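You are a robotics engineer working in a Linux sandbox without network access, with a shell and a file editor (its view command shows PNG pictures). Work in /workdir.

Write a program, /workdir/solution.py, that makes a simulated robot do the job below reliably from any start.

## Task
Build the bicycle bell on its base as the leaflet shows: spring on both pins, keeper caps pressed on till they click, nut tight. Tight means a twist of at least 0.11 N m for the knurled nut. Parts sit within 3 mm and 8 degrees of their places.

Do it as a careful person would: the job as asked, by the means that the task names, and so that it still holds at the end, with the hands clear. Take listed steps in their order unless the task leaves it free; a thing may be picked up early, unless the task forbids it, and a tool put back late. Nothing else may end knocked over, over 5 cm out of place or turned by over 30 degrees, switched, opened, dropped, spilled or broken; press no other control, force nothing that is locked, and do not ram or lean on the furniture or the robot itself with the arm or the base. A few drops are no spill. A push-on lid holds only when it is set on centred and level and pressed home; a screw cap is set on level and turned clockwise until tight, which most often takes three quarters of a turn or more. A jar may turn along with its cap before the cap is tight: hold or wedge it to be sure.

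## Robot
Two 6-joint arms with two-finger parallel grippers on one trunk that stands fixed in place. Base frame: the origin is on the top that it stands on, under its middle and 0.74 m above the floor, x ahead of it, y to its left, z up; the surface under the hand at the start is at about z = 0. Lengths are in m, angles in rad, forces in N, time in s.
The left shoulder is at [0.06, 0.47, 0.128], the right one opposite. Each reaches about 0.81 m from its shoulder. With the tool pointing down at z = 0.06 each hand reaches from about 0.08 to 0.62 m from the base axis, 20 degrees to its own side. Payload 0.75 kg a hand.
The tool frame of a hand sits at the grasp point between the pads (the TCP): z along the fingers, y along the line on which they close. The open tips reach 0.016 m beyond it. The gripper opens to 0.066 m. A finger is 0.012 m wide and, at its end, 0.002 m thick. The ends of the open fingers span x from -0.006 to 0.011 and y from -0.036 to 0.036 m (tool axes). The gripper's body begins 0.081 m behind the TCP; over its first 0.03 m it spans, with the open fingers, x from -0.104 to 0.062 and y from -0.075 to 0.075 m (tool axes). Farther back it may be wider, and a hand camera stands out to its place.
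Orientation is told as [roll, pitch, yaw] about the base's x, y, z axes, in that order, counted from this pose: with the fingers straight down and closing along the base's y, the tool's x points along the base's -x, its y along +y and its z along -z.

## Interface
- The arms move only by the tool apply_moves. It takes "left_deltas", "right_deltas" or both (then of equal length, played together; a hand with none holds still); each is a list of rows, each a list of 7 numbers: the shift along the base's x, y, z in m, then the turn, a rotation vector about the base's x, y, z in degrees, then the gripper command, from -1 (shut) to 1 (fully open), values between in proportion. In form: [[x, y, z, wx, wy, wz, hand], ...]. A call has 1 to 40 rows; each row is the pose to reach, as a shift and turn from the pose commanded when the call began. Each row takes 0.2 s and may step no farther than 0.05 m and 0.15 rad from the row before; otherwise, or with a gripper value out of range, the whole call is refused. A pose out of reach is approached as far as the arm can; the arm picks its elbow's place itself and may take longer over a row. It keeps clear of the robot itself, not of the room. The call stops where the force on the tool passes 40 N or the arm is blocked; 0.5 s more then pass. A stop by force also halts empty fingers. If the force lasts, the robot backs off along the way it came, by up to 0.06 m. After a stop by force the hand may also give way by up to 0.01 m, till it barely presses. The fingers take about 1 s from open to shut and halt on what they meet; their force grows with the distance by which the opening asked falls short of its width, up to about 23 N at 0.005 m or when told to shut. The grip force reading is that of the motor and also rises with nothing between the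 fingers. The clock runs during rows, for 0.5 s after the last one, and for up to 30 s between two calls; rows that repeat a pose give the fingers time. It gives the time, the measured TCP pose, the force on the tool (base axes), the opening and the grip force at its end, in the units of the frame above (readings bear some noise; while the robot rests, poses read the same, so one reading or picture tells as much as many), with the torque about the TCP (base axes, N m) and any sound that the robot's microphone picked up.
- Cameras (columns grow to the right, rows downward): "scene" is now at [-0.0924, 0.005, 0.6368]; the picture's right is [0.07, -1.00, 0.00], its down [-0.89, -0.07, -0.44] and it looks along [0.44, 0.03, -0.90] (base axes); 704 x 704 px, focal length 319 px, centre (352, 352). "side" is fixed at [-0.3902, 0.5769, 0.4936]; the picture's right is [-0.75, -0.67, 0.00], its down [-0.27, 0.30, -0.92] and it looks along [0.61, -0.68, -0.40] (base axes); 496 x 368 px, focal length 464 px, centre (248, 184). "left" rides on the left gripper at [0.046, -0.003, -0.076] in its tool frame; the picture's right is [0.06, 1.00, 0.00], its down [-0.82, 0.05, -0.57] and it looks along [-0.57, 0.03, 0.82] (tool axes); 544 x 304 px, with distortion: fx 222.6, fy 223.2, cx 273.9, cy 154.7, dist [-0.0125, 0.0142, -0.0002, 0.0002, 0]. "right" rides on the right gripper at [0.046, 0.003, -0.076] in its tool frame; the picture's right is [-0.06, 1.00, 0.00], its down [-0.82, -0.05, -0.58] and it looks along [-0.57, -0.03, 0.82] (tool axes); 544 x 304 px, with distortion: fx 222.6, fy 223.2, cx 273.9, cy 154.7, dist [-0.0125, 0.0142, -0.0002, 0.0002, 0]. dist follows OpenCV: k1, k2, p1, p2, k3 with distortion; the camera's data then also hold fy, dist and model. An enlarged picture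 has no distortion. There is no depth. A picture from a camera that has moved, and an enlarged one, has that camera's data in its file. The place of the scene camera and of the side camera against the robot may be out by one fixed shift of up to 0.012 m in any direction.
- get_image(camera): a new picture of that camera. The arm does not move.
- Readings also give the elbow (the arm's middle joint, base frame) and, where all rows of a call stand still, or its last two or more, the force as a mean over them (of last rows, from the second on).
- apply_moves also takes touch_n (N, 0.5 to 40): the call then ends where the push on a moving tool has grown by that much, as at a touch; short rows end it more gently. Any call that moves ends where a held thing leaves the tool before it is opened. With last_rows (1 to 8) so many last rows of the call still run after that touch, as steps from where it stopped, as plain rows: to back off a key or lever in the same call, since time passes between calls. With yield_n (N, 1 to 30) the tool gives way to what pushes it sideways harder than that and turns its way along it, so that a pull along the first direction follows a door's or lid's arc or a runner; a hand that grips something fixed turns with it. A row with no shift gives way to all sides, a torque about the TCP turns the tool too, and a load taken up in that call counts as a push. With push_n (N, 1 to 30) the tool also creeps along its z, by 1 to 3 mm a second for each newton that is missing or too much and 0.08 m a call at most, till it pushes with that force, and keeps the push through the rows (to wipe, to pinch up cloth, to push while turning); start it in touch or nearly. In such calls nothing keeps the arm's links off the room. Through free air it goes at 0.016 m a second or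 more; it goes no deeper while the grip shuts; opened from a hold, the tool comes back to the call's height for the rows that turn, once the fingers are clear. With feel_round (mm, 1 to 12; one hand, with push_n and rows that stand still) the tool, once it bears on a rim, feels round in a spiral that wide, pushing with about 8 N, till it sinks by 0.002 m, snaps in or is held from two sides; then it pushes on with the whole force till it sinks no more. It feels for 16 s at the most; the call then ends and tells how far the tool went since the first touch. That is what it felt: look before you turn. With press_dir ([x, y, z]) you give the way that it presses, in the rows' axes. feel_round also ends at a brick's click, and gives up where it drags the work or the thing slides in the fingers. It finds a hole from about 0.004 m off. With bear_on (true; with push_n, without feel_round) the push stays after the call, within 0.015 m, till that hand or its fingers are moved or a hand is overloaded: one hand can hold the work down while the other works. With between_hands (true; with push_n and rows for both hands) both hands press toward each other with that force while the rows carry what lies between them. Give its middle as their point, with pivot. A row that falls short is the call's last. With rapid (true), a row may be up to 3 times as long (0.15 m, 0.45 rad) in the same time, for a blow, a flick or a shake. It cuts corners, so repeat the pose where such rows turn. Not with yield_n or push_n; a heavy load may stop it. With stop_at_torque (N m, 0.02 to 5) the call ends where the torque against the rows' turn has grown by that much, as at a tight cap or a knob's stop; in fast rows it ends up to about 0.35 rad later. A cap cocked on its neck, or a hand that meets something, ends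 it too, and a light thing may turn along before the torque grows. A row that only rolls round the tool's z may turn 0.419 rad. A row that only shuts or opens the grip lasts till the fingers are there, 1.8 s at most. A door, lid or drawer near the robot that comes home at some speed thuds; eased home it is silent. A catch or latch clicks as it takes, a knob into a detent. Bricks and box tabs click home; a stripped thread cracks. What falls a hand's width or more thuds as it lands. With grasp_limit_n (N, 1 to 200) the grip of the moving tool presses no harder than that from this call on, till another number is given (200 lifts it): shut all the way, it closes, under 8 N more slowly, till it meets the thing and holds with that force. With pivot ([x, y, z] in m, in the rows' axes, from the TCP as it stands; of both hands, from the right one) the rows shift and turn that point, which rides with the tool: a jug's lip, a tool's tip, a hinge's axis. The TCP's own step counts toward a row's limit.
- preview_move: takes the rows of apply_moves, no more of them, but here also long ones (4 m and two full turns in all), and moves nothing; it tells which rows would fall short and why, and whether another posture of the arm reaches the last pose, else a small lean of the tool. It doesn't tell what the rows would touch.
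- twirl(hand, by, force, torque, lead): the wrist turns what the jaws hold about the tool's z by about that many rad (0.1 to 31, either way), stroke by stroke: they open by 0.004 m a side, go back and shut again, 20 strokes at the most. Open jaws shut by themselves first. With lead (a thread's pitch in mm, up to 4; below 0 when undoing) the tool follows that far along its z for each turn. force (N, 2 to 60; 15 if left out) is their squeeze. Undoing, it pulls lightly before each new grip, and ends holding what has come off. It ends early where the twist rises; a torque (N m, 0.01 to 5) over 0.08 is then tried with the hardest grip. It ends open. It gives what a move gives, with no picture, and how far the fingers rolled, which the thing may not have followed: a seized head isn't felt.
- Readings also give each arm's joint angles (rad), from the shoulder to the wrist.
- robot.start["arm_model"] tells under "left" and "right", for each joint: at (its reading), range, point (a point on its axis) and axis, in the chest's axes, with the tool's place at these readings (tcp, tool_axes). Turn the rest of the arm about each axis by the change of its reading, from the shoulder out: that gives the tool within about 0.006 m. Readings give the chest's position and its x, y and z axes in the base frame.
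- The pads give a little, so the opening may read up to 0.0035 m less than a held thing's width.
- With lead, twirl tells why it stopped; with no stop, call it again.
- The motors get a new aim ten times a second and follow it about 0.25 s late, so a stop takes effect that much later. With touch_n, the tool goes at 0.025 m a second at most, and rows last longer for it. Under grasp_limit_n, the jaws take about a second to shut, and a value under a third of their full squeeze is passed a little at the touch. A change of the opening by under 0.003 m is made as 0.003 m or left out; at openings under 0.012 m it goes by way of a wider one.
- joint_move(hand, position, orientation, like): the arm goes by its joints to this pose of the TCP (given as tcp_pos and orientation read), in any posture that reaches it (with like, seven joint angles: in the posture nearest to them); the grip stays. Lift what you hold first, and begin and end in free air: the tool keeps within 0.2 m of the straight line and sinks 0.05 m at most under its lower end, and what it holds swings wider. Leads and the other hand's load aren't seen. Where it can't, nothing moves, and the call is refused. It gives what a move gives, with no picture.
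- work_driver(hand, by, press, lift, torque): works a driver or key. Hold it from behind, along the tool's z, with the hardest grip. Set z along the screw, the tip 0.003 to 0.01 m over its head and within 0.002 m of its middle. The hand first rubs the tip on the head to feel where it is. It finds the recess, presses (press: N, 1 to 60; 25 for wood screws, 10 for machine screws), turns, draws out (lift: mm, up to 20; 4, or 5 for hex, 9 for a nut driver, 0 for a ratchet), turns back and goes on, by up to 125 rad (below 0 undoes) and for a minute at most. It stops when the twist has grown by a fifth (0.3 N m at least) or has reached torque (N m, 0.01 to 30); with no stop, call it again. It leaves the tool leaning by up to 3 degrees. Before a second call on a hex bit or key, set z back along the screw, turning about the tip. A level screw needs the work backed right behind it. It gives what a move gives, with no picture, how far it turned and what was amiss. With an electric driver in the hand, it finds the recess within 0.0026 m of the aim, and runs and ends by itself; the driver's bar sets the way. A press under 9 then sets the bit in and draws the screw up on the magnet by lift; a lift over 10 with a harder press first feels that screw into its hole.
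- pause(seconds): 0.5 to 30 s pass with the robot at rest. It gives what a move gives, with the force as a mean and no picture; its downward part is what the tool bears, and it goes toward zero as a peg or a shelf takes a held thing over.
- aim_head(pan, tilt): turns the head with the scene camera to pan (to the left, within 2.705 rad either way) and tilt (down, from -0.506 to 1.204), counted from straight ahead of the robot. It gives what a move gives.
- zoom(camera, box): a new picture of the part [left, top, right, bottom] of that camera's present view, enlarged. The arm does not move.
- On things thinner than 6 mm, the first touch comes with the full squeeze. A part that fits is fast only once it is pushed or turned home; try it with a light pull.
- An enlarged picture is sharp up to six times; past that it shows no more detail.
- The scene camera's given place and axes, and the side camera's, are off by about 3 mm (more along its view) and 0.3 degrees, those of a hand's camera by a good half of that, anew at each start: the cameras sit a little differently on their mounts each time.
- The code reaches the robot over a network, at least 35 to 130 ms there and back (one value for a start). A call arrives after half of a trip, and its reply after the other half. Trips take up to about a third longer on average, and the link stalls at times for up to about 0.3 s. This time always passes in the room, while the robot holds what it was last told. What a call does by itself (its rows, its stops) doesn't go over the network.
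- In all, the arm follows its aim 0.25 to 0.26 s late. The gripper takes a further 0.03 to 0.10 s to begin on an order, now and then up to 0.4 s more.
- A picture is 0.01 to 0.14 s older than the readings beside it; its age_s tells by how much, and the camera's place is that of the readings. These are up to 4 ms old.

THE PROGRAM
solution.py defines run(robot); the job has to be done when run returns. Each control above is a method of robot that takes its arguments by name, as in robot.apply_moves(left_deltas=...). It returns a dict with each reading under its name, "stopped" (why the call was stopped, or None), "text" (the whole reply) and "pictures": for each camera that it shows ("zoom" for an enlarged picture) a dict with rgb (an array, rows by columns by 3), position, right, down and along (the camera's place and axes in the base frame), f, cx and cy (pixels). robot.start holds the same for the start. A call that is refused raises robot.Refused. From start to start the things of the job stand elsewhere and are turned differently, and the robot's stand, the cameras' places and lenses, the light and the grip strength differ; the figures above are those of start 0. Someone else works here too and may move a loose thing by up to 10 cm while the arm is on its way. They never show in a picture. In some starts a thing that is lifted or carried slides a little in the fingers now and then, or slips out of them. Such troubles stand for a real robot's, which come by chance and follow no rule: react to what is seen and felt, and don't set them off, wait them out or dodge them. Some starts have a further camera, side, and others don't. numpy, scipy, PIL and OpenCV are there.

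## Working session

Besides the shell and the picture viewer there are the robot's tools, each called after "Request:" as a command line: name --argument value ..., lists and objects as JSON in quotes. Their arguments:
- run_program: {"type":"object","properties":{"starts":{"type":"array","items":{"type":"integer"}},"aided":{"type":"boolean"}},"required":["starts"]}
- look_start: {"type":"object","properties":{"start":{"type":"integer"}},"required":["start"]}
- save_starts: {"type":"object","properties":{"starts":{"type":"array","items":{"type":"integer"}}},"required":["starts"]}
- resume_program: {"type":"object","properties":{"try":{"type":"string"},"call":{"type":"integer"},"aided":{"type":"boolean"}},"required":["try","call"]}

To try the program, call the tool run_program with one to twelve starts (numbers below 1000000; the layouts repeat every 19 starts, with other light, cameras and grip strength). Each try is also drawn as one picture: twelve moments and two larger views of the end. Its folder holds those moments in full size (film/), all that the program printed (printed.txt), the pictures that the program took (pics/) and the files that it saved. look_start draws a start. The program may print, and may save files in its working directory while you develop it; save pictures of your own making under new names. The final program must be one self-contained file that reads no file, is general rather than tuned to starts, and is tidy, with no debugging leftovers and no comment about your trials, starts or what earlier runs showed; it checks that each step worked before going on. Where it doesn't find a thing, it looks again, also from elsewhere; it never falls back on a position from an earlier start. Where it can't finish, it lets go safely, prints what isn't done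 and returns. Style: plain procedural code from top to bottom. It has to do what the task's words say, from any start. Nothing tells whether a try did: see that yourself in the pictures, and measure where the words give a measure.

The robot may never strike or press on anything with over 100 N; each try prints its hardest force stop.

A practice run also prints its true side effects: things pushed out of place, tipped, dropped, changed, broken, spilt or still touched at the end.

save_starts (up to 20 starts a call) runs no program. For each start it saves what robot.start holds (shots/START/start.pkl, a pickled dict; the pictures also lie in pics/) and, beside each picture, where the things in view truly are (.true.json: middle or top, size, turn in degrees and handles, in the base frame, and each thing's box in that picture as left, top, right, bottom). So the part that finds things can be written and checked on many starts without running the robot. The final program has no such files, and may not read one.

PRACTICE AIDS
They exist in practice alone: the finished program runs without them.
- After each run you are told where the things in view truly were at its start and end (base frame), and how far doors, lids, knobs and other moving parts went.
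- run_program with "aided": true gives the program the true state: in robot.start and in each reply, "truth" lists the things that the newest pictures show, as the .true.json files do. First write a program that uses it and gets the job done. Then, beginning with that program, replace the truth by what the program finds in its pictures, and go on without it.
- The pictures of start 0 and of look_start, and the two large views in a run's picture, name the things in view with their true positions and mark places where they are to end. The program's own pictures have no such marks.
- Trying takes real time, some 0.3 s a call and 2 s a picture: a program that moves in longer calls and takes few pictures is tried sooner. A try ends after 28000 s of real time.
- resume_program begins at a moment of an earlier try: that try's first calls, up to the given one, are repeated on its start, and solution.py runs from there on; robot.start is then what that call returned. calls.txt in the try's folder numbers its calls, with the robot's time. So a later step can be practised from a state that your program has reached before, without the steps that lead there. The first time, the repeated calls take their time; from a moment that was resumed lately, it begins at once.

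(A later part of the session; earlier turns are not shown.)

```bash
cd /workdir; cat src/40_arm.py src/50_clear.py
```

```text
# ---------------------------------------------------------------- moving the arms
# Friction and gravity keep the tool some millimetres off its command. The offset is steady while
# the tool goes down, so exact places are reached from above, and each hand learns its offset on the way.

JOINTS = [0, 1, 3, 4, 5, 6]
DOWN = np.diag([-1.0, 1.0, -1.0])
UP = np.array([0.0, 0.0, 1.0])
FULL_OPENING = 0.066
JOINT_PLAY = np.array([0.0, 0.015, 0.009, 0.0, 0.004, 0.0])
JOINT_STIFFNESS = np.array([43.0, 265.0, 227.0, 10.4, 37.0, 10.4])  # N m per rad


def new_hand(robot, name):
    model = robot.start["arm_model"][name]
    at, points = np.array(model["at"])[JOINTS], np.array(model["point"])[JOINTS]
    upper = points[2] - points[1]
    side = 1 if name == "left" else -1
    hand = dict(
        robot=robot, name=name, side=side, grip=1.0, held=None, parked=False,
        shoulder=points[1] + robot.start["chest position"], sense=np.sign(model["axis"][0][2]),
        links=(norm(upper), norm(points[4] - points[2]), norm(model["tcp"] - points[4])),
        bend=math.atan2(np.cross(model["axis"][1], UP) @ upper, upper[2]) - at[1],
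        limits=np.array(model["range"])[JOINTS],
        lead=np.zeros(6), retreat=None, play=np.zeros(3), waist_play=0.0025, clicked=False, match=0.0,
        lean=np.eye(3), offset=np.zeros(3), at_bell=(np.eye(3), np.zeros(3)), tips=np.array([0, 0, 0.016]))
    take_readings(hand, robot.start)
    hand["command"] = hand["read"].copy()
    return hand


def arm_pose(hand, angles):
    """The tool's pose, the elbow and the wrist at these joint angles."""
    upper, fore, tool = hand["links"]
    waist = turn([0, 0, hand["sense"] * angles[0]])
    elbow = hand["shoulder"] + upper * (waist @ turn([0, angles[1] + hand["bend"], 0]))[:, 2]
    axes = waist @ turn([0, angles[1] + angles[2], 0])
    wrist = elbow + fore * axes[:, 2]
    axes = axes @ turn([0, 0, hand["sense"] * angles[3]]) @ turn([0, angles[4], 0]) @ turn([0, 0, hand["sense"] * angles[5]])
    return pose(wrist + tool * axes[:, 2], axes), elbow, wrist


def arm_angles(hand, frame, wrist=0):
    """Joint angles for a tool pose; out of reach, the arm is stretched toward it.

    The wrist bends to the side that the sign of wrist gives, or else to that which asks less roll of the forearm."""
    upper, fore, tool = hand["links"]
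    x, y, z = frame[:3, 3] - tool * frame[:3, 2] - hand["shoulder"]
    fold = math.acos(min(1.0, (x * x + y * y + z * z - upper ** 2 - fore ** 2) / (2 * upper * fore)))
    lift = math.atan2(math.hypot(x, y), z) - math.atan2(fore * math.sin(fold), upper + fore * math.cos(fold))
    waist = math.atan2(y, x)
    rest = (turn([0, 0, waist]) @ turn([0, lift + fold, 0])).T @ frame[:3, :3]
    side = math.copysign(1, wrist or rest[0, 2])
    return np.array([hand["sense"] * waist, lift - hand["bend"], fold + hand["bend"],
                     hand["sense"] * math.atan2(side * rest[1, 2], side * rest[0, 2]),
                     side * math.acos(np.clip(rest[2, 2], -1, 1)),
                     hand["sense"] * math.atan2(side * rest[2, 1], -side * rest[2, 0])])


def angles_now(hand, frame):
    """Joint angles for a tool pose near the present one."""
    return arm_angles(hand, frame, hand["reply"][hand["name"] + "_joint angles"][5])


def strain(hand, angles):
    """How awkward a posture is: 0 when easy, infinite where the arm cannot work."""
    spare = np.minimum(angles - hand["limits"][:, 0], hand["limits"][:, 1] - angles).min()
    if spare < 0.05 or angles[2] < 0.6 or abs(angles[4]) < 0.3:
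        return math.inf
    return (4 * max(0, 1.05 - angles[2]) + 4 * max(0, 0.25 - spare) + 2 * max(0, 0.8 - abs(angles[4]))
            + 0.3 * abs(angles[3]) + 2 * (angles[4] < 0) + 3 * (abs(angles[4]) < 0.4))


def take_readings(hand, reply):
    name = hand["name"]
    hand["read"] = pose(reply[name + "_tcp_pos"],
                        Rotation.from_euler("xyz", reply[name + "_orientation"]).as_matrix() @ DOWN)
    hand["opening"] = reply[name + "_gripper_width"]
    hand["reply"] = reply
    hand["clicked"] |= any("heard" in line and ("snap" in line or "click" in line) for line in reply["text"].splitlines())
    trace_reply(reply)


def facing(hand, frame):
    """The turn of the waist toward a frame."""
    return turn(UP * math.atan2(*(frame[:3, 3] - hand["shoulder"])[1::-1]))


def true_tool(hand):
    """The tool's pose, corrected by what the hand's camera has shown."""
    waist = facing(hand, hand["read"])
    return pose(hand["read"][:3, 3] + hand["offset"], waist @ hand["lean"] @ waist.T @ hand["read"][:3, :3])


def correct(hand, seen, true):
    """Mends the hand's pose so that what its camera has shown at one frame lies at the true one."""
    tool, waist = true @ inverse(seen) @ true_tool(hand), facing(hand, hand["read"])
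    hand["offset"] = tool[:3, 3] - hand["read"][:3, 3]
    hand["lean"] = waist.T @ tool[:3, :3] @ hand["read"][:3, :3].T @ waist


def trust_bell(hand):
    """Takes up again the corrections that the hand's camera last found at the bell."""
    hand["lean"], hand["offset"] = hand["at_bell"]


def grip_frame(hand):
    """The tool's axes, with the origin midway between the fingertips."""
    return true_tool(hand) @ pose(hand["tips"])


def as_read(hand, frame):
    """The tool pose that the readings show when the fingertips are at this frame."""
    tool = shifted(frame @ pose(-hand["tips"]), -hand["offset"])
    waist = facing(hand, tool)
    return pose(tool[:3, 3], waist @ hand["lean"].T @ waist.T @ tool[:3, :3])


def play(hand, steps, **options):
    """Plays rows that are given as steps from the commanded pose. Tells whether they were in reach."""
    rows = np.c_[steps[:, :3], np.degrees(steps[:, 3:]), np.full(len(steps), hand["grip"])]
    reply = hand["robot"].apply_moves(**{hand["name"] + "_deltas": rows.tolist()}, **options)
    hand["command"], hand["parked"] = nudged(hand["command"], steps[-1]), False
    take_readings(hand, reply)
    if reply["stopped"]:
        hand["lead"] = np.zeros(6)
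    elif "out of reach" not in reply["text"]:
        return True
    hand["command"], hand["play"] = nudged(hand["read"], hand["lead"]), np.zeros(3)
    require(not reply["stopped"] or "torque grew" in reply["stopped"], reply["stopped"])
    return False


def send(hand, commands, **options):
    """Plays commanded tool poses, with as many rows between them as the step limits need."""
    poses, last = [], hand["command"]
    for command in commands:
        step = gap(last, command)
        count = max(1, math.ceil(norm(step[:3]) / 0.045), math.ceil(norm(step[3:]) / 0.14))
        poses += [nudged(last, step * (index + 1) / count) for index in range(count)]
        last = command
    while poses:
        steps = np.array([gap(hand["command"], item) for item in poses[:40]])
        count = len(steps) if np.linalg.norm(steps[:, 3:], axis=1).max() < 2.8 else 19
        if not play(hand, steps[:count], **options):
            return False
        poses = poses[count:]
    return True


def roll(hand, angle, **options):
    """Rolls the wrist alone, clockwise as seen from the arm. Tells whether it went all the way."""
    angles = np.linspace(0, angle, math.ceil(abs(angle) / 0.39) + 1)[1:, None] if angle else np.zeros((1, 1))
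    return play(hand, angles * np.r_[0, 0, 0, hand["command"][:3, 2]], **options)


def by_joints(hand, command, angles):
    """In free air, goes to a tool pose in the posture nearest to the angles. The command is then known exactly."""
    orientation = Rotation.from_matrix(command[:3, :3] @ DOWN).as_euler("xyz")
    take_readings(hand, hand["robot"].joint_move(hand=hand["name"], position=command[:3, 3].tolist(),
                                                 orientation=orientation.tolist(), like=np.insert(angles, 2, 0).tolist()))
    stopped = hand["reply"]["stopped"]
    hand["command"], hand["parked"] = hand["read"] if stopped else command, False
    require(not stopped, stopped)


def set_opening(hand, opening, **options):
    hand["grip"] = float(np.clip(2 * opening / FULL_OPENING - 1, -1, 1))
    send(hand, [hand["command"]], **options)


def sink(hand, frame, point=np.zeros(3), back=UP, last=2.0 * MM, guided=False, waits=0, stray=math.inf):
    """Brings the fingertips to a frame from the direction back, in shrinking steps, steering by the readings.

    Near the end it waits up to so many steps to get in line; where a pin guides the hand, it hardly steers.
    Gives how far short a point of the grip frame ends, or infinity if it gets farther than stray off its line."""
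    goal = carry(frame, point)
    radius = (goal - hand["shoulder"]) * [1, 1, 0]
    across = unit(np.cross(UP, radius))
    # A stretched arm sinks by more than it is told for as long as its shoulder sticks.
    swing = arm_angles(hand, shifted(hand["read"], MM * UP))[1] - arm_angles(hand, hand["read"])[1]
    excess = float(np.clip(1 + norm(radius) * swing / MM, 1, 3))
    level, step, behind, aside, free_force = None, 0.0, 0.0, 0.0, 0.0
    for _ in range(30):
        here = grip_frame(hand)
        miss, askew = goal - carry(here, point), gap(here, frame)[3:]
        height = -miss @ back
        miss = miss + height * back
        stuck = level is not None and step > 0 and level - height < 0.25 * step
        behind = 0.0 if level is None else max(0.0, behind + 0.8 * step - (level - height))
        force = back @ hand["reply"][hand["name"] + "_ft_force"]
        free_force = free_force if stuck else max(force, 4.0)
        if norm(miss) > stray:
            return math.inf
        if height < 0.4 * last:
            break
        if stuck and (behind > (7 * MM if guided else max(0.018, 0.048 * norm(radius))) or force > free_force + 12):
            send(hand, [shifted(hand["command"], behind * back)])
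            return height
        step = (height if height < 1.4 * last else max(last, min(0.35 * height, 6 * MM if guided else 1))) / excess
        if waits and height < 4.5 * MM and norm(miss) > 0.7 * MM:
            step, waits, stuck = 0.0, waits - 1, False
        if 0.5 * MM < abs(aside) < 2 * MM and not guided:
            left_over = miss @ across / aside
            hand["waist_play"] *= 0.85 if left_over < -0.6 else 1.08 if left_over > 0.8 and hand["waist_play"] < 0.003 else 1
        aside = miss @ across
        gain = 0.0 if guided else 1.0 if level is None and height > 0.016 else 0.7 if height > 8 * MM else 0.5
        askew = askew * gain * (height > 8 * MM and norm(askew) > 0.006)
        play = across * hand["waist_play"] * norm(radius) * np.clip(aside / (0.8 * MM), -1, 1) * (not guided)
        # While the elbow sticks, steering along the arm would only pile up.
        steer = gain * (0.3 * miss + 0.7 * aside * across if stuck else miss)
        if guided and norm(miss) > MM:
            steer = 0.5 * (miss - MM * unit(miss))
        shift = steer - step * back + play - hand["play"] - np.cross(askew, here[:3, :3] @ (hand["tips"] + point))
        hand["play"], level = play, height
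        if not send(hand, [nudged(hand["command"], np.r_[shift, askew])] * (2 if norm(shift) > 4 * MM else 1)):
            break
        hand["lead"] = np.clip(gap(hand["read"], shifted(hand["command"], -play)), -0.06, 0.06)
        trace('   sink %.1f' % (step * 1e3), np.array([unit(radius), across, UP]) @ (goal - carry(grip_frame(hand), point)) * 1e3, np.degrees(gap(grip_frame(hand), frame)[3:]), 'F%.0f' % (back @ hand['reply'][hand['name'] + '_ft_force']))
    return (carry(grip_frame(hand), point) - goal) @ back


def rise(hand, distance, way=UP, share=1.0):
    """Draws the hand straight back. The joints' play is taken up first, or the tool would swing aside."""
    start, angles = grip_frame(hand), angles_now(hand, hand["read"])
    senses = np.clip((angles_now(hand, shifted(hand["read"], MM * way)) - angles) / (0.3 * MM), -1, 1)
    play = gap(hand["read"], arm_pose(hand, angles + 2 * JOINT_PLAY * senses)[0])
    step, refusals = share * play + np.r_[2 * MM * way, 0, 0, 0], 0
    for _ in range(14):
        refusals += not send(hand, [nudged(hand["command"], step)] * 2)
        moved = grip_frame(hand)[:3, 3] - start[:3, 3]
        done = moved @ way
        trace('   rise', moved * 1e3, np.degrees(gap(start, grip_frame(hand))[3:]), hand['reply'][hand['name'] + '_ft_force'])
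        if done > distance - 2 * MM or refusals > 3:
            break
        step = np.r_[min(distance - done, max(3 * MM, 0.8 * done)) * way - 0.7 * (moved - done * way), 0, 0, 0]
    hand["lead"], hand["play"] = np.clip(gap(hand["read"], hand["command"]), -0.06, 0.06), np.zeros(3)


def retreat(hand):
    """Goes straight back to where the hand's last journey ended."""
    if hand["retreat"] is not None and norm(hand["retreat"] - hand["read"][:3, 3]) > 8 * MM:
        way = hand["retreat"] - hand["read"][:3, 3]
        hand["retreat"] = None
        rise(hand, norm(way), unit(way))


def vertical_force(hand):
    return hand["reply"][hand["name"] + "_ft_force"][2]


def press(hand, force):
    """Presses down ever harder, till there is a click or the force is reached, and eases off again.

    Each joint is told to turn by as much as it yields under the load, so that the push stays upright."""
    start, place, angles = hand["command"], grip_frame(hand)[:3, 3], arm_angles(hand, hand["read"])
    heights = [carry(arm_pose(hand, angles + step)[0], hand["tips"])[2] for step in 1e-3 * np.eye(7, 6)]
    yields = (heights[6] - np.array(heights[:6])) / 1e-3 / JOINT_STIFFNESS
    aside = np.zeros(3)
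    for load in np.arange(3, 50, 2.5):
        aside += 0.5 * (place - grip_frame(hand)[:3, 3]) * [1, 1, 0]
        command = shifted(arm_pose(hand, arm_angles(hand, start) + load * yields)[0], aside)
        if hand["clicked"] or vertical_force(hand) > force or norm(aside) > 0.02 or not send(hand, [command] * 2):
            break
        trace('   press', load, gap(start, hand['command'])[:3] * 1e3, (grip_frame(hand)[:3, 3] - place) * 1e3, hand['reply'][hand['name'] + '_ft_force'])
    send(hand, [nudged(hand["command"], gap(hand["command"], start) * share) for share in (0.3, 0.6, 1, 1)])

# ---------------------------------------------------------------- keeping clear

# Boxes in the grip frame around the rail, the hand's camera, the motor with its bracket, and the wrist.
BODY = np.array([[[-26, -77, -114], [23, 77, -86]], [[-43, -14, -114], [61, 14, -86]],
                 [[-116, -27, -154], [30, 27, -106]], [[-42, -38, -230], [36, 38, -114]]]) * MM
BODY_CORNERS = np.array([corner for low, high in BODY for corner in itertools.product(*zip(low, high))])
ARM_RADIUS = 0.05
MAST_FOOT = 0.053


def robot_shape(hands):
    """The mast and the arms' feet."""
    shape = new_shape(20)
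    add_lathe(shape, 0, 0, [(MAST_FOOT / MM, 0), (MAST_FOOT / MM, 40)])
    add_prism(shape, box(-27, 29, -26, 26), 40, 85)
    add_solid(shape, np.r_[round_points(2, 0, 15, 85, 12), round_points(-118, 0, 15, 460, 12)])
    for hand in hands:
        x, y = hand["shoulder"][:2] / MM
        add_lathe(shape, x, y, [(118, 0), (118, 20), (90, 20), (90, 160)])
        add_prism(shape, box(x - 220, x, y - 75, y + 75), 0, 80)
    return finish(shape)


def obstacles(placed):
    """Joins shapes, given with their frames, to one set of surface points and one of solids."""
    points, planes = [], []
    for shape, frame in placed:
        for solid in shape["solids"]:
            points.append(carry(frame, solid["skin"]))
            normals = solid["planes"][:, :3] @ frame[:3, :3].T
            planes.append(np.c_[normals, solid["planes"][:, 3] - normals @ frame[:3, 3]])
    starts = np.cumsum([0] + [len(item) for item in planes[:-1]])
    return dict(points=np.concatenate(points), planes=np.concatenate(planes), starts=starts)


def room_for(blocks, points):
    """For each point, its distance from the nearest solid or from the table, rather too small than too large."""
    beyond = points @ blocks["planes"][:, :3].T + blocks["planes"][:, 3]
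    return np.minimum(np.maximum.reduceat(beyond, blocks["starts"], axis=1).min(1), points[:, 2])


def clearance(blocks, frame, opening):
    """The room around the fingers, and the room around the rest of the hand, at a grip frame."""
    local = carry(inverse(frame), blocks["points"])
    local = np.r_[local[np.linalg.norm(local + 0.1 * UP, axis=1) < 0.2], [[0, 0, 1]]]
    x, y, back = local[:, 0], np.abs(local[:, 1]) - opening / 2, -local[:, 2]
    near, far, outer = (np.interp(back, [-0.01, 0.04, 0.056], np.array(sizes) * MM)
                        for sizes in ([2.8, 13.3, 24], [1.2, 19.7, 31], [-2.4, 18.6, 27]))
    finger = np.maximum.reduce([-back, back - 0.09, 0.1 * back - y, 0.92 * (y - outer), 0.98 * (x - near), 0.94 * (-x - far)])
    body = np.linalg.norm(np.maximum(BODY[:, :1] - local, local - BODY[:, 1:]).clip(0), axis=2)
    tips = np.r_[finger_corners(opening, -1, 0), finger_corners(opening, 1, 0)] * MM
    room = room_for(blocks, carry(frame, np.r_[tips, BODY_CORNERS]))
    return min(finger.min(), room[:8].min()), min(body.min(), room[8:].min())


def arm_clearance(blocks, hand, angles):
    _, elbow, wrist = arm_pose(hand, angles)
    return room_for(blocks, np.linspace(wrist, elbow, 6)).min() - ARM_RADIUS


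def within_limits(hand, angles):
    return np.clip(angles, hand["limits"][:, 0] + 0.07, hand["limits"][:, 1] - 0.07)


def moved(hand, angles, shift):
    """The posture with the tool shifted, and drawn in as far as the reach asks."""
    frame = shifted(arm_pose(hand, angles)[0], shift)
    while arm_angles(hand, frame)[2] < 0.6 and norm(frame[:2, 3] - hand["shoulder"][:2]) > 0.1:
        frame[:2, 3] -= 0.01 * unit(frame[:2, 3] - hand["shoulder"][:2])
    return within_limits(hand, arm_angles(hand, frame, angles[4]))


def along_route(stops, step):
    """Postures along straight lines between the stops, at most step (rad) apart, and closer near both ends."""
    marks = np.r_[0, np.cumsum(np.abs(np.diff(stops, axis=0)).max(1) + 1e-6)]
    shares = np.linspace(0, 1, int(1.5 * marks[-1] / step) + 3)
    shares = shares * shares * (3 - 2 * shares)
    return np.array([np.interp(shares * marks[-1], marks, column) for column in np.transpose(stops)]).T


def travel_room(blocks, hand, angles):
    frame = arm_pose(hand, angles)[0] @ pose(hand["tips"])
    room = min(*clearance(blocks, frame, hand["opening"]), arm_clearance(blocks, hand, angles))
    if hand["held"]:
        load = np.concatenate([solid["corners"][::3] for solid in hand["held"]["shape"]["solids"]])
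        room = min(room, room_for(blocks, carry(frame @ hand["hold"], load)).min())
    return room


def cheapest(options, finish_cost, bound=math.inf):
    """The best of (cost, choice) options once finish_cost(choice) has added the rest of each cost."""
    best = bound, None
    for cost, choice in sorted(options, key=lambda item: item[0]):
        if cost >= best[0]:
            break
        rest, result = finish_cost(choice)
        if cost + rest < best[0]:
            best = cost + rest, result
    return best if best[1] is not None else (math.inf, None)


def length_of(first, second):
    return np.abs((second - first) * [1, 1, 1, 0.5, 0.5, 0.35]).max()


def danger(blocks, hand, angles):
    """How bad a posture is on the way: near to something or, with a load, needlessly high."""
    lofty = max(0, arm_pose(hand, angles)[0][2, 3] - 0.17) if hand["held"] else 0
    return math.exp((0.032 - travel_room(blocks, hand, angles)) / 0.007) + 20 * lofty


def risk(blocks, hand, first, second, step=0.04):
    """The length of the way between two postures, with each bit counted the more, the nearer it comes to something."""
    length = length_of(first, second)
    postures = np.linspace(first, second, int(length / step) + 2)
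    return length * (1 + np.mean([danger(blocks, hand, angles) for angles in (postures[1:] + postures[:-1]) / 2]))


def ways_out(blocks, hand, angles):
    """The best few postures in the open that lie straight up or back from this one, each with its risk."""
    frame, found = arm_pose(hand, angles)[0], []
    back, inward = -frame[:3, 2], unit((hand["shoulder"] - frame[:3, 3]) * [1, 1, 0])
    ways = [UP] + ([back, back + UP] if back[2] < 0.98 else [])
    if travel_room(blocks, hand, angles) < 0.025:
        ways += [UP + 0.6 * turn(UP * angle) @ inward for angle in np.arange(4) * np.pi / 2]
    for way in ways:
        for distance in (0.02, 0.05, 0.1, 0.17):
            end = moved(hand, angles, distance * unit(way))
            cost = risk(blocks, hand, angles, end, 0.025)
            found.append((cost + 0.2 * danger(blocks, hand, end), cost, end))
    return [item[1:] for item in sorted(found, key=lambda item: item[0])[:3]]


def plan_route(blocks, hand, start, goal):
    """The stops of the least risky way between two postures."""
    def finish_cost(stops):
        legs = list(zip(stops, stops[1:]))
        return sum(risk(blocks, hand, *leg) - length_of(*leg) for leg in legs), [start, *stops, goal]

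    options = []
    for (out_cost, first), (in_cost, last) in itertools.product(ways_out(blocks, hand, start), ways_out(blocks, hand, goal)):
        middle = (first + last) / 2
        level = UP * max(0, arm_pose(hand, last)[0][2, 3] - arm_pose(hand, first)[0][2, 3])
        for stops in ([first, last], [first, moved(hand, first, level), last], [first, moved(hand, middle, 0.08 * UP), last],
                      [first, moved(hand, first, 0.12 * UP), moved(hand, last, 0.12 * UP), last]):
            options.append((out_cost + in_cost + sum(map(length_of, stops, stops[1:])) + 0.1 * len(stops), stops))
    return cheapest(options, finish_cost)[1]


def travel(blocks, hand, frame):
    """Takes the fingertips to a frame in free air."""
    route = plan_route(blocks, hand, angles_now(hand, hand["read"]), within_limits(hand, arm_angles(hand, as_read(hand, frame))))
    trace_route(blocks, hand, route)
    hand["retreat"] = None
    commands, reach = [], norm(hand["read"][:2, 3] - hand["shoulder"][:2])
    postures = along_route(route, 0.12)
    for share, angles in zip(np.linspace(0, 1, len(postures)), postures):
        tool = arm_pose(hand, angles)[0]
        sag = 0.085 * (norm(tool[:2, 3] - hand["shoulder"][:2]) - reach)
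        lead = hand["lead"] * (1 - share * np.array([1, 1, 0, 1, 1, 1])) + [0, 0, sag, 0, 0, 0]
        commands.append(nudged(tool, lead))
    hand["lead"], hand["play"] = lead, np.zeros(3)
    # Where the wrist is nearly straight, a tool pose does not tell which way it is to bend on.
    straight = np.minimum(np.abs(postures[:-1, 4]), np.abs(postures[1:, 4])) < 0.2
    for near, group in itertools.groupby(zip(straight, commands[1:], postures[1:]), key=lambda item: item[0]):
        if near:
            for _, command, angles in group:
                by_joints(hand, pose(command[:3, 3], arm_pose(hand, angles)[0][:3, :3]), angles)
        else:
            rows = [command for _, command, _ in group]
            send(hand, rows + rows[-1:])
    hand["retreat"] = hand["read"][:3, 3]


def park(blocks, hand):
    if not hand["parked"]:
        travel(blocks, hand, pose([*hand["shoulder"][:2] + [0.2, 0], 0.23], DOWN))
        hand["parked"] = True
```

```bash
cd /workdir; sed -n 1,251p src/20_shapes.py; cat dev/base.py; ls -la runs/034_start46 runs/034_start41 | head -40; stat -c '%y %n' runs/034_start*/printed.txt
```

```text
# The bell's frame: origin in the middle of the dish's floor, x toward the stand's blue block.
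DISH_HEIGHT = 78 * MM
SHOULDER_HEIGHT, POST_HEIGHT = 33 * MM, 52 * MM
LEVER_PIN, GEAR_PIN, SPRING_PIN = (-23.0, -2.0), (0.0, 20.5), (17.0, -20.0)
PIN_ON_LEVER = (7.2, -15.4)
SPRING_EYE = 16.45


def add_pin(shape, x, y, radius, bottom, top):
    add_lathe(shape, x, y, [(radius, bottom), (radius, top - 1.5), (radius / 2, top)])


def with_bore(shape, radius):
    """Finishes a part with a blind bore in its underside, which tells which way up it lies."""
    bore = new_shape(0.4)
    add_circle(bore, 0, 0, radius, 0)
    add_circle(shape, 0, 0, radius, 0)
    return dict(finish(shape), bore=dict(finish(bore), solids=shape["solids"]))


def add_post(shape):
    add_lathe(shape, 0, 0, [(4.5, 0), (4.5, 32.3), (4.0, 33)])
    add_lathe(shape, 0, 0, [(2.5, 33), (2.5, 50.7), (1.5, 51.9)])


def post_shape():
    shape = new_shape(0.9)
    add_post(shape)
    return finish(shape)


def add_dish(shape):
    add_lathe(shape, 0, 0, [(37, -3), (37, 0)])
    shape["solids"][-1]["flat"] = True
    start, end = 230.0, 545.0
    for radius, z in ((37, 4), (35.5, 4), (35.5, 0)):
        add_circle(shape, 0, 0, radius, z, 0, start, end)
    angles = np.linspace(start, end, 19)
    for first, second in zip(angles, angles[1:]):
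        feet = [bar(angle, 0, radius, 0)[1] for angle in (first, second) for radius in (35.95, 37.3)]
        add_solid(shape, [[*foot, z] for foot in feet for z in (-0.5, 4)])
    for angle in (start, end):
        inner, outer = bar(angle, 35.5, 37, 0)[:2]
        add_line(shape, [*inner, 4], [*outer, 4])
        add_line(shape, [*outer, 0], [*outer, 4])
    add_post(shape)
    add_pin(shape, *LEVER_PIN, 2.0, 0, 9.2)
    add_pin(shape, *GEAR_PIN, 2.0, 0, 9.2)
    add_lathe(shape, *SPRING_PIN, [(3.6, 0), (3.6, 2.6)])
    add_pin(shape, *SPRING_PIN, 1.5, 2.6, 8.5)


def dish_shape():
    shape = new_shape(0.9)
    add_dish(shape)
    return finish(shape)


def stand_shape():
    shape = new_shape(1.5)
    add_dish(shape)
    add_tube(shape, 11, -42, 80, -16)
    add_prism(shape, box(51, 73, -17, 17), -72, -1)
    add_prism(shape, box(23, 101, -44, 44), -78, -72)
    shape["solids"][-1]["flat"] = True
    for x, y in box(30, 94, -37, 37):
        add_lathe(shape, x, y, [(4.3, -72), (4.3, -71.5)])
    return finish(shape)


def lever_shape():
    shape = new_shape(0.6)
    add_lathe(shape, 0, 0, [(6, 0), (6, 8.5)])
    add_circle(shape, 0, 0, 2.2, 8.5)
    for angle, length in ((228.0, 35.2), (295.1, 17.0)):
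        outline = bar(angle, 0, length, 3.85)
        add_prism(shape, outline, 0, 2.5, posts=False)
        add_lathe(shape, *outline[1:3].mean(0), [(3.85, 0), (3.85, 2.5)])
    add_pin(shape, *PIN_ON_LEVER, 1.5, 2.5, 8.5)
    add_prism(shape, bar(54.1, 3, 26.8, 0.8, 6.7), 0, 2.5, posts=False)
    add_prism(shape, bar(228.0, 31.7, 48.6, 2.4), 1.0, 16)
    return finish(shape)


def spring_shape():
    shape = new_shape(0.4)
    for x in (-SPRING_EYE, SPRING_EYE):
        add_circle(shape, x, 0, 3.2, 0.4)
        add_circle(shape, x, 0, 2.25, 0.4)
        add_solid(shape, np.r_[round_points(x, 0, 3.2, -0.4, 12), round_points(x, 0, 3.2, 0.4, 12)])
    add_tube(shape, 3.03, -11, 11, 0)
    return dict(finish(shape), step=1.8)


def gear_shape():
    shape = new_shape(0.5)
    outline = teeth(11.53, 13.17)
    for z in (4.0, 8.5):
        for here, there in zip(outline, np.roll(outline, -1, 0)):
            add_line(shape, [*here, z], [*there, z])
    add_circle(shape, 0, 0, 2.2, 8.5)
    add_solid(shape, np.r_[round_points(0, 0, 13.1, 4.0, 22), round_points(0, 0, 13.1, 8.5, 22)])
    add_solid(shape, np.r_[round_points(0, 0, 5, 0, 12), round_points(0, 0, 5, 4.0, 12)])
    add_circle(shape, 0, 0, 2.2, 0)
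    return finish(shape)


def rotor_shape(rings=(), caps=()):
    """The rotor, with rings and caps on the pins at the given x. Its rings are loose, so they only hide things."""
    shape = new_shape(0.6)
    add_solid(shape, np.r_[round_points(0, 0, 7.3, 0, 12), round_points(0, 0, 7.3, 9, 12)])
    add_lathe(shape, 0, 0, [(7, 9), (7, 26)])
    add_circle(shape, 0, 0, 4.8, 26)
    add_prism(shape, bar(0, -21, 21, 4), 10.5, 13.5, posts=False)
    for x in (-21, 21):
        add_lathe(shape, x, 0, [(7.5, 10.5), (7.5, 13.5)])
        if x in rings:
            add_solid(shape, np.r_[round_points(x, 0, 9.6, 13.3, 16), round_points(x, 0, 9.6, 16.5, 16)])
        if x in caps:
            add_lathe(shape, x, 0, [(6, 17.5), (6, 24.5), (5, 25.5)])
        else:
            add_lathe(shape, x, 0, [(2.7, 16.5 if x in rings else 13.5), (2.7, 17.5)])
            add_pin(shape, x, 0, 2.0, 17.5, 23)
    return finish(shape)


def ring_shape():
    shape = new_shape(0.5)
    add_lathe(shape, 0, 0, [(8.9, 0.2), (8.9, 2.85)])
    add_circle(shape, 0, 0, 3.5, 3)
    return finish(shape)


def cap_shape():
    shape = new_shape(0.4)
    add_lathe(shape, 0, 0, [(6, 0), (6, 7), (5, 8)])
    return with_bore(shape, 2.2)


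def dome_shape():
    shape = new_shape(0.8)
    add_smooth(shape, [(40, 0)] + [(40 * math.cos(a), 3 + 23 * math.sin(a))
                                   for a in np.radians([0, 10, 20, 30, 40, 50, 60, 73])])
    add_lathe(shape, 0, 0, [(12, 25), (12, 34), (11, 35)])
    add_circle(shape, 0, 0, 2.8, 35)
    return finish(shape)


def crown_shape():
    """The top of the seated dome's knob, with the end of the post."""
    shape = new_shape(1.0)
    add_lathe(shape, 0, 0, [(12, 33), (12, 34), (11, 35)])
    shape["points"], shape["tangents"], shape["probes"] = (shape[key][1:] for key in ("points", "tangents", "probes"))
    shape["step"] = 0.25
    add_circle(shape, 0, 0, 2.8, 35)
    add_lathe(shape, 0, 0, [(2.5, 35), (2.5, 40.7), (1.5, 41.9)])
    return finish(shape)


def nut_shape():
    shape = new_shape(0.5)
    add_lathe(shape, 0, 0, [(8, 0), (8, 9)])
    add_smooth(shape, [(7.3 * math.cos(a), 9 + 4.8 * math.sin(a)) for a in np.radians([0, 15, 30, 45, 60, 75, 88])])
    return with_bore(shape, 2.6)


def finger_corners(opening, side, back):
    """The corners of a finger's cross-section so many mm behind its tip, in the grip frame."""
    inner, outer = opening / MM / 2 + 0.1 * back, opening / MM / 2 + 1.75 + 0.42 * back
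    near, far = 4.92 + 0.21 * back, -4.92 - 0.37 * back
    return np.array([[x, side * y, -back] for x, y in ((near, inner), (near, outer), (far, outer), (far, inner))])


def fingers_shape(opening):
    """Both fingers in the grip frame: the tool's axes, with the origin midway between the tips."""
    shape = new_shape(0.7)
    for side in (-1, 1):
        tip, middle = finger_corners(opening, side, 0), finger_corners(opening, side, 26)
        for index in range(4):
            add_line(shape, tip[index], tip[index - 1])
            add_line(shape, tip[index], middle[index])
        add_solid(shape, np.r_[tip, finger_corners(opening, side, 70)])
    return finish(shape)



BOARD_TOP = 14 * MM


def board_shape(pegs, marks):
    """A board with its pegs (x, y, radius, top) and the four places that stand out on it."""
    shape = new_shape(3.0)
    add_prism(shape, box(-105, 105, -95, 95), 0, BOARD_TOP / MM, posts=False)
    shape["solids"][-1]["flat"] = True
    for x, y, radius, top in pegs:
        add_lathe(shape, x, y, [(radius, BOARD_TOP / MM), (radius, top)])
    shape["marks"] = np.array(marks) * MM
    return finish(shape)


def gear_board_shape():
    rests = [(x, 45, 2.0, 22) for x in range(38, 63, 4)]
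    pegs = [(-40, 45, 8.5, 23), (-57, 26, 4.5, 23), (-55, -50, 8, 23), (35, -50, 9, 19), (35, -50, 4, 32)]
    return board_shape(pegs + rests, [(-50, 34), (50, 45), (-55, -50), (35, -50)])


def dome_board_shape():
    pegs = [(-70, -55, 7.5, 23), (-15, -55, 7.5, 23), (35, -55, 5, 20), (80, -55, 5, 20)]
    return board_shape(pegs, [peg[:2] for peg in pegs])


def leaflet_shape():
    """A wedge, with the origin in the middle of its front foot and x pointing into it."""
    shape = new_shape(10)
    add_line(shape, [0, -210, 1], [0, 210, 1])
    add_solid(shape, [[x, y, z] for x, z in ((0, 0), (195, 0), (195, 270), (180, 270)) for y in (-210, 210)])
    return finish(shape)


def new_part(kind, shape, colour, width, band, floor, entry, period=0.0, **more):
    """A part and its way of being held (all in mm).

    The fingers close on the width around the height band, with their tips at floor, or by one of shallows higher.
    Its bore meets the pin at the height entry above its seat. It looks the same after a turn by period,
    which is 0 if it is round. Its seat lies on its host, or else in the dish; rest tells of its peg on a board.
    It is let go at the height drop above its seat, or up to slack higher."""
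    corners = np.concatenate([solid["corners"] for solid in shape["solids"]])
    middle = (corners.min(0) + corners.max(0)) / 2
    return {"kind": kind, "name": kind, "shape": shape, "colour": colour, "width": width * MM, "band": band * MM,
            "floor": floor * MM, "entry": entry * MM, "period": period, "corners": corners, "middle": middle,
            "radius": np.linalg.norm(corners - middle, axis=1).max(),
            "host": None, "rest": None, "peg": None, "pegged": "rest" in more, "drop": 0.4 * MM, "slack": 2.5 * MM, "squeeze": 200, "shallows": (0,), "yaws": np.arange(0, max(1, period), 15),
            "frame": None, "sure": False, "built": False, "fast": False, "decoys": [], "doubt": 0.33, "failed": [], **more}


def parts_in_order():
    """The parts in the order of the leaflet."""
    lever = new_part("lever", lever_shape(), "red", 12, 6.3, 3.4, 9.2, 360, seat=(*LEVER_PIN, 0), rest=(0, -40, 45, 23),
                     slack=4 * MM)
    spring = new_part("spring", spring_shape(), "grey", 39.5, 0, -2.9, 5.4, 180, host=lever, rest=(0, 50, 45, 25),
                      drop=2.7 * MM, squeeze=7, shallows=(0, 0.8, 1.5), yaws=[90])
    gear = new_part("gear", gear_shape(), "grey", 25.5, 6.3, 3.6, 9.2, 360, seat=(*GEAR_PIN, 0), rest=(0, -55, -50, 23),
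                    slack=4 * MM, yaws=TEETH)
    rotor = new_part("rotor", rotor_shape(), "blue", 14, 21, 15.5, 52, 180, seat=(0, 0, 0), slack=0.012)
    rings = [new_part("ring", ring_shape(), "grey", 18, 1.5, -1.5, 9.5, name=name + " ring", host=rotor, shallows=(0, 2.2),
                      seat=(x, 0, 13.5), rest=(1, peg, -55, 23)) for name, x, peg in (("first", -21, -70), ("second", 21, -15))]
    caps = [new_part("cap", cap_shape(), "black", 12, 4.5, 2.0, 5.5, name=name + " cap", host=rotor,
                     seat=(x, 0, 17.5), rest=(1, peg, -55, 20)) for name, x, peg in (("first", -21, 35), ("second", 21, 80))]
    dome = new_part("dome", dome_shape(), "gold", 24, 30.5, 27, 17, seat=(0, 0, 10), slack=6 * MM)
    nut = new_part("nut", nut_shape(), "grey", 16, 5, 1.5, 7, host=dome, seat=(0, 0, 35), drop=4.8 * MM)
    return [lever, spring, gear, rotor, *rings, *caps, dome, nut]
import sys,glob,pickle,json,time
sys.path.insert(0,'/workdir/dev')
from mont import mont
for _f in sorted(glob.glob('/workdir/src/*.py')): exec(compile(open(_f).read(),_f,'exec'))
np.set_printoptions(precision=3,suppress=True,linewidth=170)
def overlay(view,items,covers=(),k=2,crop=None):
    im=cv2.resize(view['rgb'],None,fx=k,fy=k,interpolation=cv2.INTER_CUBIC)
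    for j,(shape,frame) in enumerate(items):
        _,_,px,_=seen_edges(shape,frame,view,covers)
        for u,v in px: cv2.circle(im,(int(((u+.5)*k-.5)*16),int(((v+.5)*k-.5)*16)),12,[(0,255,0),(255,0,255),(0,255,255),(255,255,0)][j%4],-1,cv2.LINE_AA,4)
    return im
def loadpic(f):
    c=json.load(open(f.replace('.png','.json'))); c={k:(np.array(v) if isinstance(v,list) else v) for k,v in c.items()}
    c['rgb']=cv2.imread(f)[...,::-1].copy(); return prepared(c)
DEBUG=None
def trace(*a):
    if DEBUG: print(*[np.round(x,2) if isinstance(x,(np.ndarray,float)) else x for x in a],file=DEBUG,flush=True)
VIEWS=[0]
def trace_view(name,view,items,covers=()):
    if DEBUG:
        import os; os.makedirs('v',exist_ok=True); VIEWS[0]+=1; trace('  [v%d %s]'%(VIEWS[0],name))
        cv2.imwrite('v/%03d_%s.jpg'%(VIEWS[0],name),overlay(view,items,covers,k=2 if view['rgb'].shape[1]<600 else 1)[...,::-1],[1,88])
        pickle.dump(dict(view={k:view[k] for k in('f','cx','cy','frame','camera')},rgb=cv2.imencode('.png',view['rgb'])[1],frames=[f for _,f in items],covers=[(len(c[0]['points']),c[1],c[2]) for c in covers]),open('v/%03d.pkl'%VIEWS[0],'wb'))
def trace_reply(reply):
    if DEBUG:
        L=[l for l in reply.get('text','').split('\n') if not l.startswith(('left_','right_','clock','chest','head pan','left joints allow','right joints allow','stops so far')) and l.strip()]
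        if L or reply.get('stopped'): trace('  REPLY',reply.get('stopped'),' | '.join(L)[:600])
class Count:
    def __init__(s,r,n=0): s.r=r; s.start=r.start; s.Refused=r.Refused; s.n=n
    def __getattr__(s,n):
        def f(**k):
            s.n+=1; return getattr(s.r,n)(**k)
        return f
def checkpoint(w,label,extra=None):
    r=w['robot']; w['robot']=None
    for h in w['hands'].values(): h['robot']=None; h['reply']={k:v for k,v in h['reply'].items() if k!='pictures'}
    pickle.dump((w,extra),open('ck_%d.pkl'%r.n,'wb')); w['robot']=r
    for h in w['hands'].values(): h['robot']=r
    trace('#### checkpoint',r.n,label,'t=%.0f'%(time.time()-T0))
def restore(robot,run,n):
    w,extra=pickle.load(open(glob.glob('/workdir/runs/%s*/ck_%d.pkl'%(run,n))[0],'rb')); w['robot']=Count(robot,n); w.setdefault('troubled',False); w['fixed'][0]=(robot_shape(w['hands'].values()),np.eye(4))
    for h in w['hands'].values(): h['robot']=w['robot']; h.setdefault('retreat',None); h['at_bell']=h['at_bell'] if isinstance(h['at_bell'],tuple) else (h['lean'],h['at_bell'])
    for p,f in zip(w['parts'],parts_in_order()):
        for k in ('period','yaws','shape','drop','slack','band','floor','entry','width','squeeze','shallows'): p[k]=f[k]
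        p['colour']=f['colour']; p.setdefault('pegged',bool(p['rest'])); p['rest']=f['rest']; F=[F for sh,F in w['fixed'] if f['rest'] and sh is w['boards'][f['rest'][0]]]; p.setdefault('peg',F[0]@pose(np.array(f['rest'][1:])*MM) if F else None)
        p.setdefault('failed',[]); p.setdefault('doubt',.33); p.setdefault('fast',p['built'] and p['kind']=='cap')
    return w
T0=time.time()
DEG=np.array([1e3,1e3,1e3,57.3,57.3,57.3])
def trace_truth(w,part):
    if DEBUG and 'truth' in w['robot'].start:
        T=w['robot'].get_image(camera='scene').get('truth') or []; T+=w['robot'].get_image(camera=[h for h in w['hands'].values() if not h['parked']][0]['name']).get('truth') or []
        T={(t['name'],tuple(t['centre'])):t for t in T if np.hypot(*(np.array(t['centre'][:2])-w['bell'][:2,3]))<.06}
        trace('  TRUTH bell yaw %.1f'%yaw_of(w['bell']),'; '.join('%s %s z%s y%.0f t%.0f'%(t['name'].split()[-1],t['centre'][:2],t['foot_top_z'],t['yaw'],t['tilt']) for t in T.values()))
def trace_checkpoint(w,label):
    if DEBUG and not any(p['name']==label and p['built'] and (p['fast'] or p['kind'] not in('cap','nut')) for p in w['parts']): checkpoint(w,label)
_run=run
def dev_run(robot,resume=None,first=None):
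    global DEBUG,new_world,prepare,make_way
    DEBUG=open('dbg.txt','w')
    if resume:
        w=restore(robot,*resume); new_world=lambda r:w; make_way=(lambda *a:True) if w['parts'][0]['built'] else make_way; prepare=lambda w:(first and first(w),True)[1]; _run(w['robot'])
    else: _run(Count(robot))
    print('time %.0f'%(time.time()-T0))
def trace_route(blocks,hand,route):
    if DEBUG:
        R=[min(travel_room(blocks,hand,a) for a in np.linspace(p,q,int(length_of(p,q)/.04)+2)) for p,q in zip(route,route[1:])]
        trace('  travel',hand['name'],len(route),np.round(np.array(R)*1e3),np.round(np.array([travel_room(blocks,hand,route[0]),travel_room(blocks,hand,route[-1])])*1e3))
def trace_identify(world,part,view,spot,reach,frame,like):
    if not DEBUG: return
    T=[t for t in TRUTH.values() if t['name'].split()[-1]==part['kind']]; c=carry(frame,part['middle'])
    t=min(T,key=lambda t:norm(np.array(t['centre'][:2])-c[:2]),default=None)
    trace('  identify',part['name'],view['camera'],np.round(c*1e3),round(lean_of(frame)),like,*(['| true',np.round(np.array(t['centre'])*1e3),t['tilt']] if t else []))
    hand=world['hands'].get(view['camera'])
    pickle.dump(dict(n=VIEWS[0],part=part['name'],spot=spot,reach=reach,truth=T,like=like,frame=frame,bell=world['bell'],fixed=[(len(s['solids']),len(s['points']),F) for s,F in world['fixed']],
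        parts=[{k:p[k] for k in('frame','built','rest','pegged')} for p in world['parts']],table=world['lenses'][view['camera']]['table'],finger=hand and (hand['opening'],grip_frame(hand))),open('v/id_%03d.pkl'%VIEWS[0],'wb'))
TRUTH={}
CHAOS=dict(p=0,arm=None,left=0,rng=None,world=None,done={})
def _count_getattr(s,n):
    def f(**k):
        s.n+=1; C=CHAOS; w=C['world']; drop=False
        if n=='apply_moves' and C['p'] and w:
            key=[q for q in k if q.endswith('_deltas')][0]; h=w['hands'][key[:-7]]
            if h['held'] is None: C['arm']=None
            elif C['arm'] is None and len(k[key])>8:
                C['arm']=h['held']['name']; C['left']=-1
                if C['rng'].random()<C['p'] and not C['done'].get(C['arm']) and C['arm'] in C['kinds']: C['left']=0 if C['rng'].random()<.6 else int(C['rng'].integers(1,16))
            if C['arm'] and C['left']>=0:
                if C['left']==0:
                    R=k[key]; i=int(C['rng'].integers(0,len(R))); R=(R+[R[-1]]*3)[:min(40,i+4)]; g=min(1,2*(h['opening']+.012)/.066-1)
                    k[key]=[r[:6]+[g if j>=i else r[6]] for j,r in enumerate(R)]; drop=True; C['done'][C['arm']]=1
                C['left']-=1
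        r=getattr(s.r,n)(**k)
        if drop:
            s.n+=1; r=dict(s.r.apply_moves(**{key:[[0]*6+[-1]]*3})); r['stopped']='CHAOS the held thing left the tool'; trace('CHAOS drop',C['arm'],r[key[:-7]+'_tcp_pos'])
        T=r.get('truth') or []
        for name in {t['name'] for t in T}:
            new=[t for t in T if t['name']==name]
            if len(new)>1 or name.split()[-1] not in('ring','cap'):
                for q in [q for q in TRUTH if q[0]==name]: del TRUTH[q]
            for t in new: TRUTH[name,tuple(t['centre'])]=t
        return r
    return f
Count.__getattr__=_count_getattr
def chaos_run(robot,p,kinds=None,tries=7):
    global new_world,persist
    _nw,_ps=new_world,persist
    def new_world(r):
        CHAOS['world']=_nw(r); return CHAOS['world']
    def persist(world,what,n,step,*a):
        ok=_ps(world,what,min(n,tries),step,*a)
        if not ok and step is fit_on:
            trace('GIVEUP',what); print('GIVEUP',what); a[0]['frame']=None
            return what not in('lever','rotor','dome')
        return ok
    CHAOS.update(p=p,kinds=kinds or [q['name'] for q in parts_in_order()],rng=np.random.default_rng(int(abs(robot.start['left_tcp_pos'][0])*1e4+abs(robot.start['right_tcp_pos'][2])*1e5)))
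    dev_run(robot)
FEAT={}
runs/034_start41:
total 1136
drwxr-xr-x   4 agent agent   4096 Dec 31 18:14 .
drwxr-xr-x 113 agent agent   4096 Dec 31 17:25 ..
-rw-r--r--   1 agent agent  49742 Jan  1  1970 calls.txt
drwxr-xr-x   2 agent agent   4096 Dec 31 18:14 film
-rw-r--r--   1 agent agent 901668 Jan  1  1970 film.png
drwxr-xr-x   2 agent agent  61440 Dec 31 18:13 pics
-rw-r--r--   1 agent agent   1252 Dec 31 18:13 printed.txt
-rw-r--r--   1 agent agent 121193 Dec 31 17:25 solution.py

runs/034_start46:
total 1176
drwxr-xr-x   4 agent agent   4096 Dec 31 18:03 .
drwxr-xr-x 113 agent agent   4096 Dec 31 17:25 ..
-rw-r--r--   1 agent agent  40425 Jan  1  1970 calls.txt
drwxr-xr-x   2 agent agent   4096 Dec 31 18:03 film
-rw-r--r--   1 agent agent 982267 Jan  1  1970 film.png
drwxr-xr-x   2 agent agent  36864 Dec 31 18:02 pics
-rw-r--r--   1 agent agent   1500 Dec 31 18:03 printed.txt
-rw-r--r--   1 agent agent 121193 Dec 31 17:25 solution.py
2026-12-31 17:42:48.241962760 +0000 runs/034_start40/printed.txt
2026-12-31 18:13:23.810040181 +0000 runs/034_start41/printed.txt
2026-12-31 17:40:28.445956864 +0000 runs/034_start44/printed.txt
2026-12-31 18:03:00.590013895 +0000 runs/034_start46/printed.txt
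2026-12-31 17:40:45.669957590 +0000 runs/034_start51/printed.txt
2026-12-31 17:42:48.433962768 +0000 runs/034_start57/printed.txt
```

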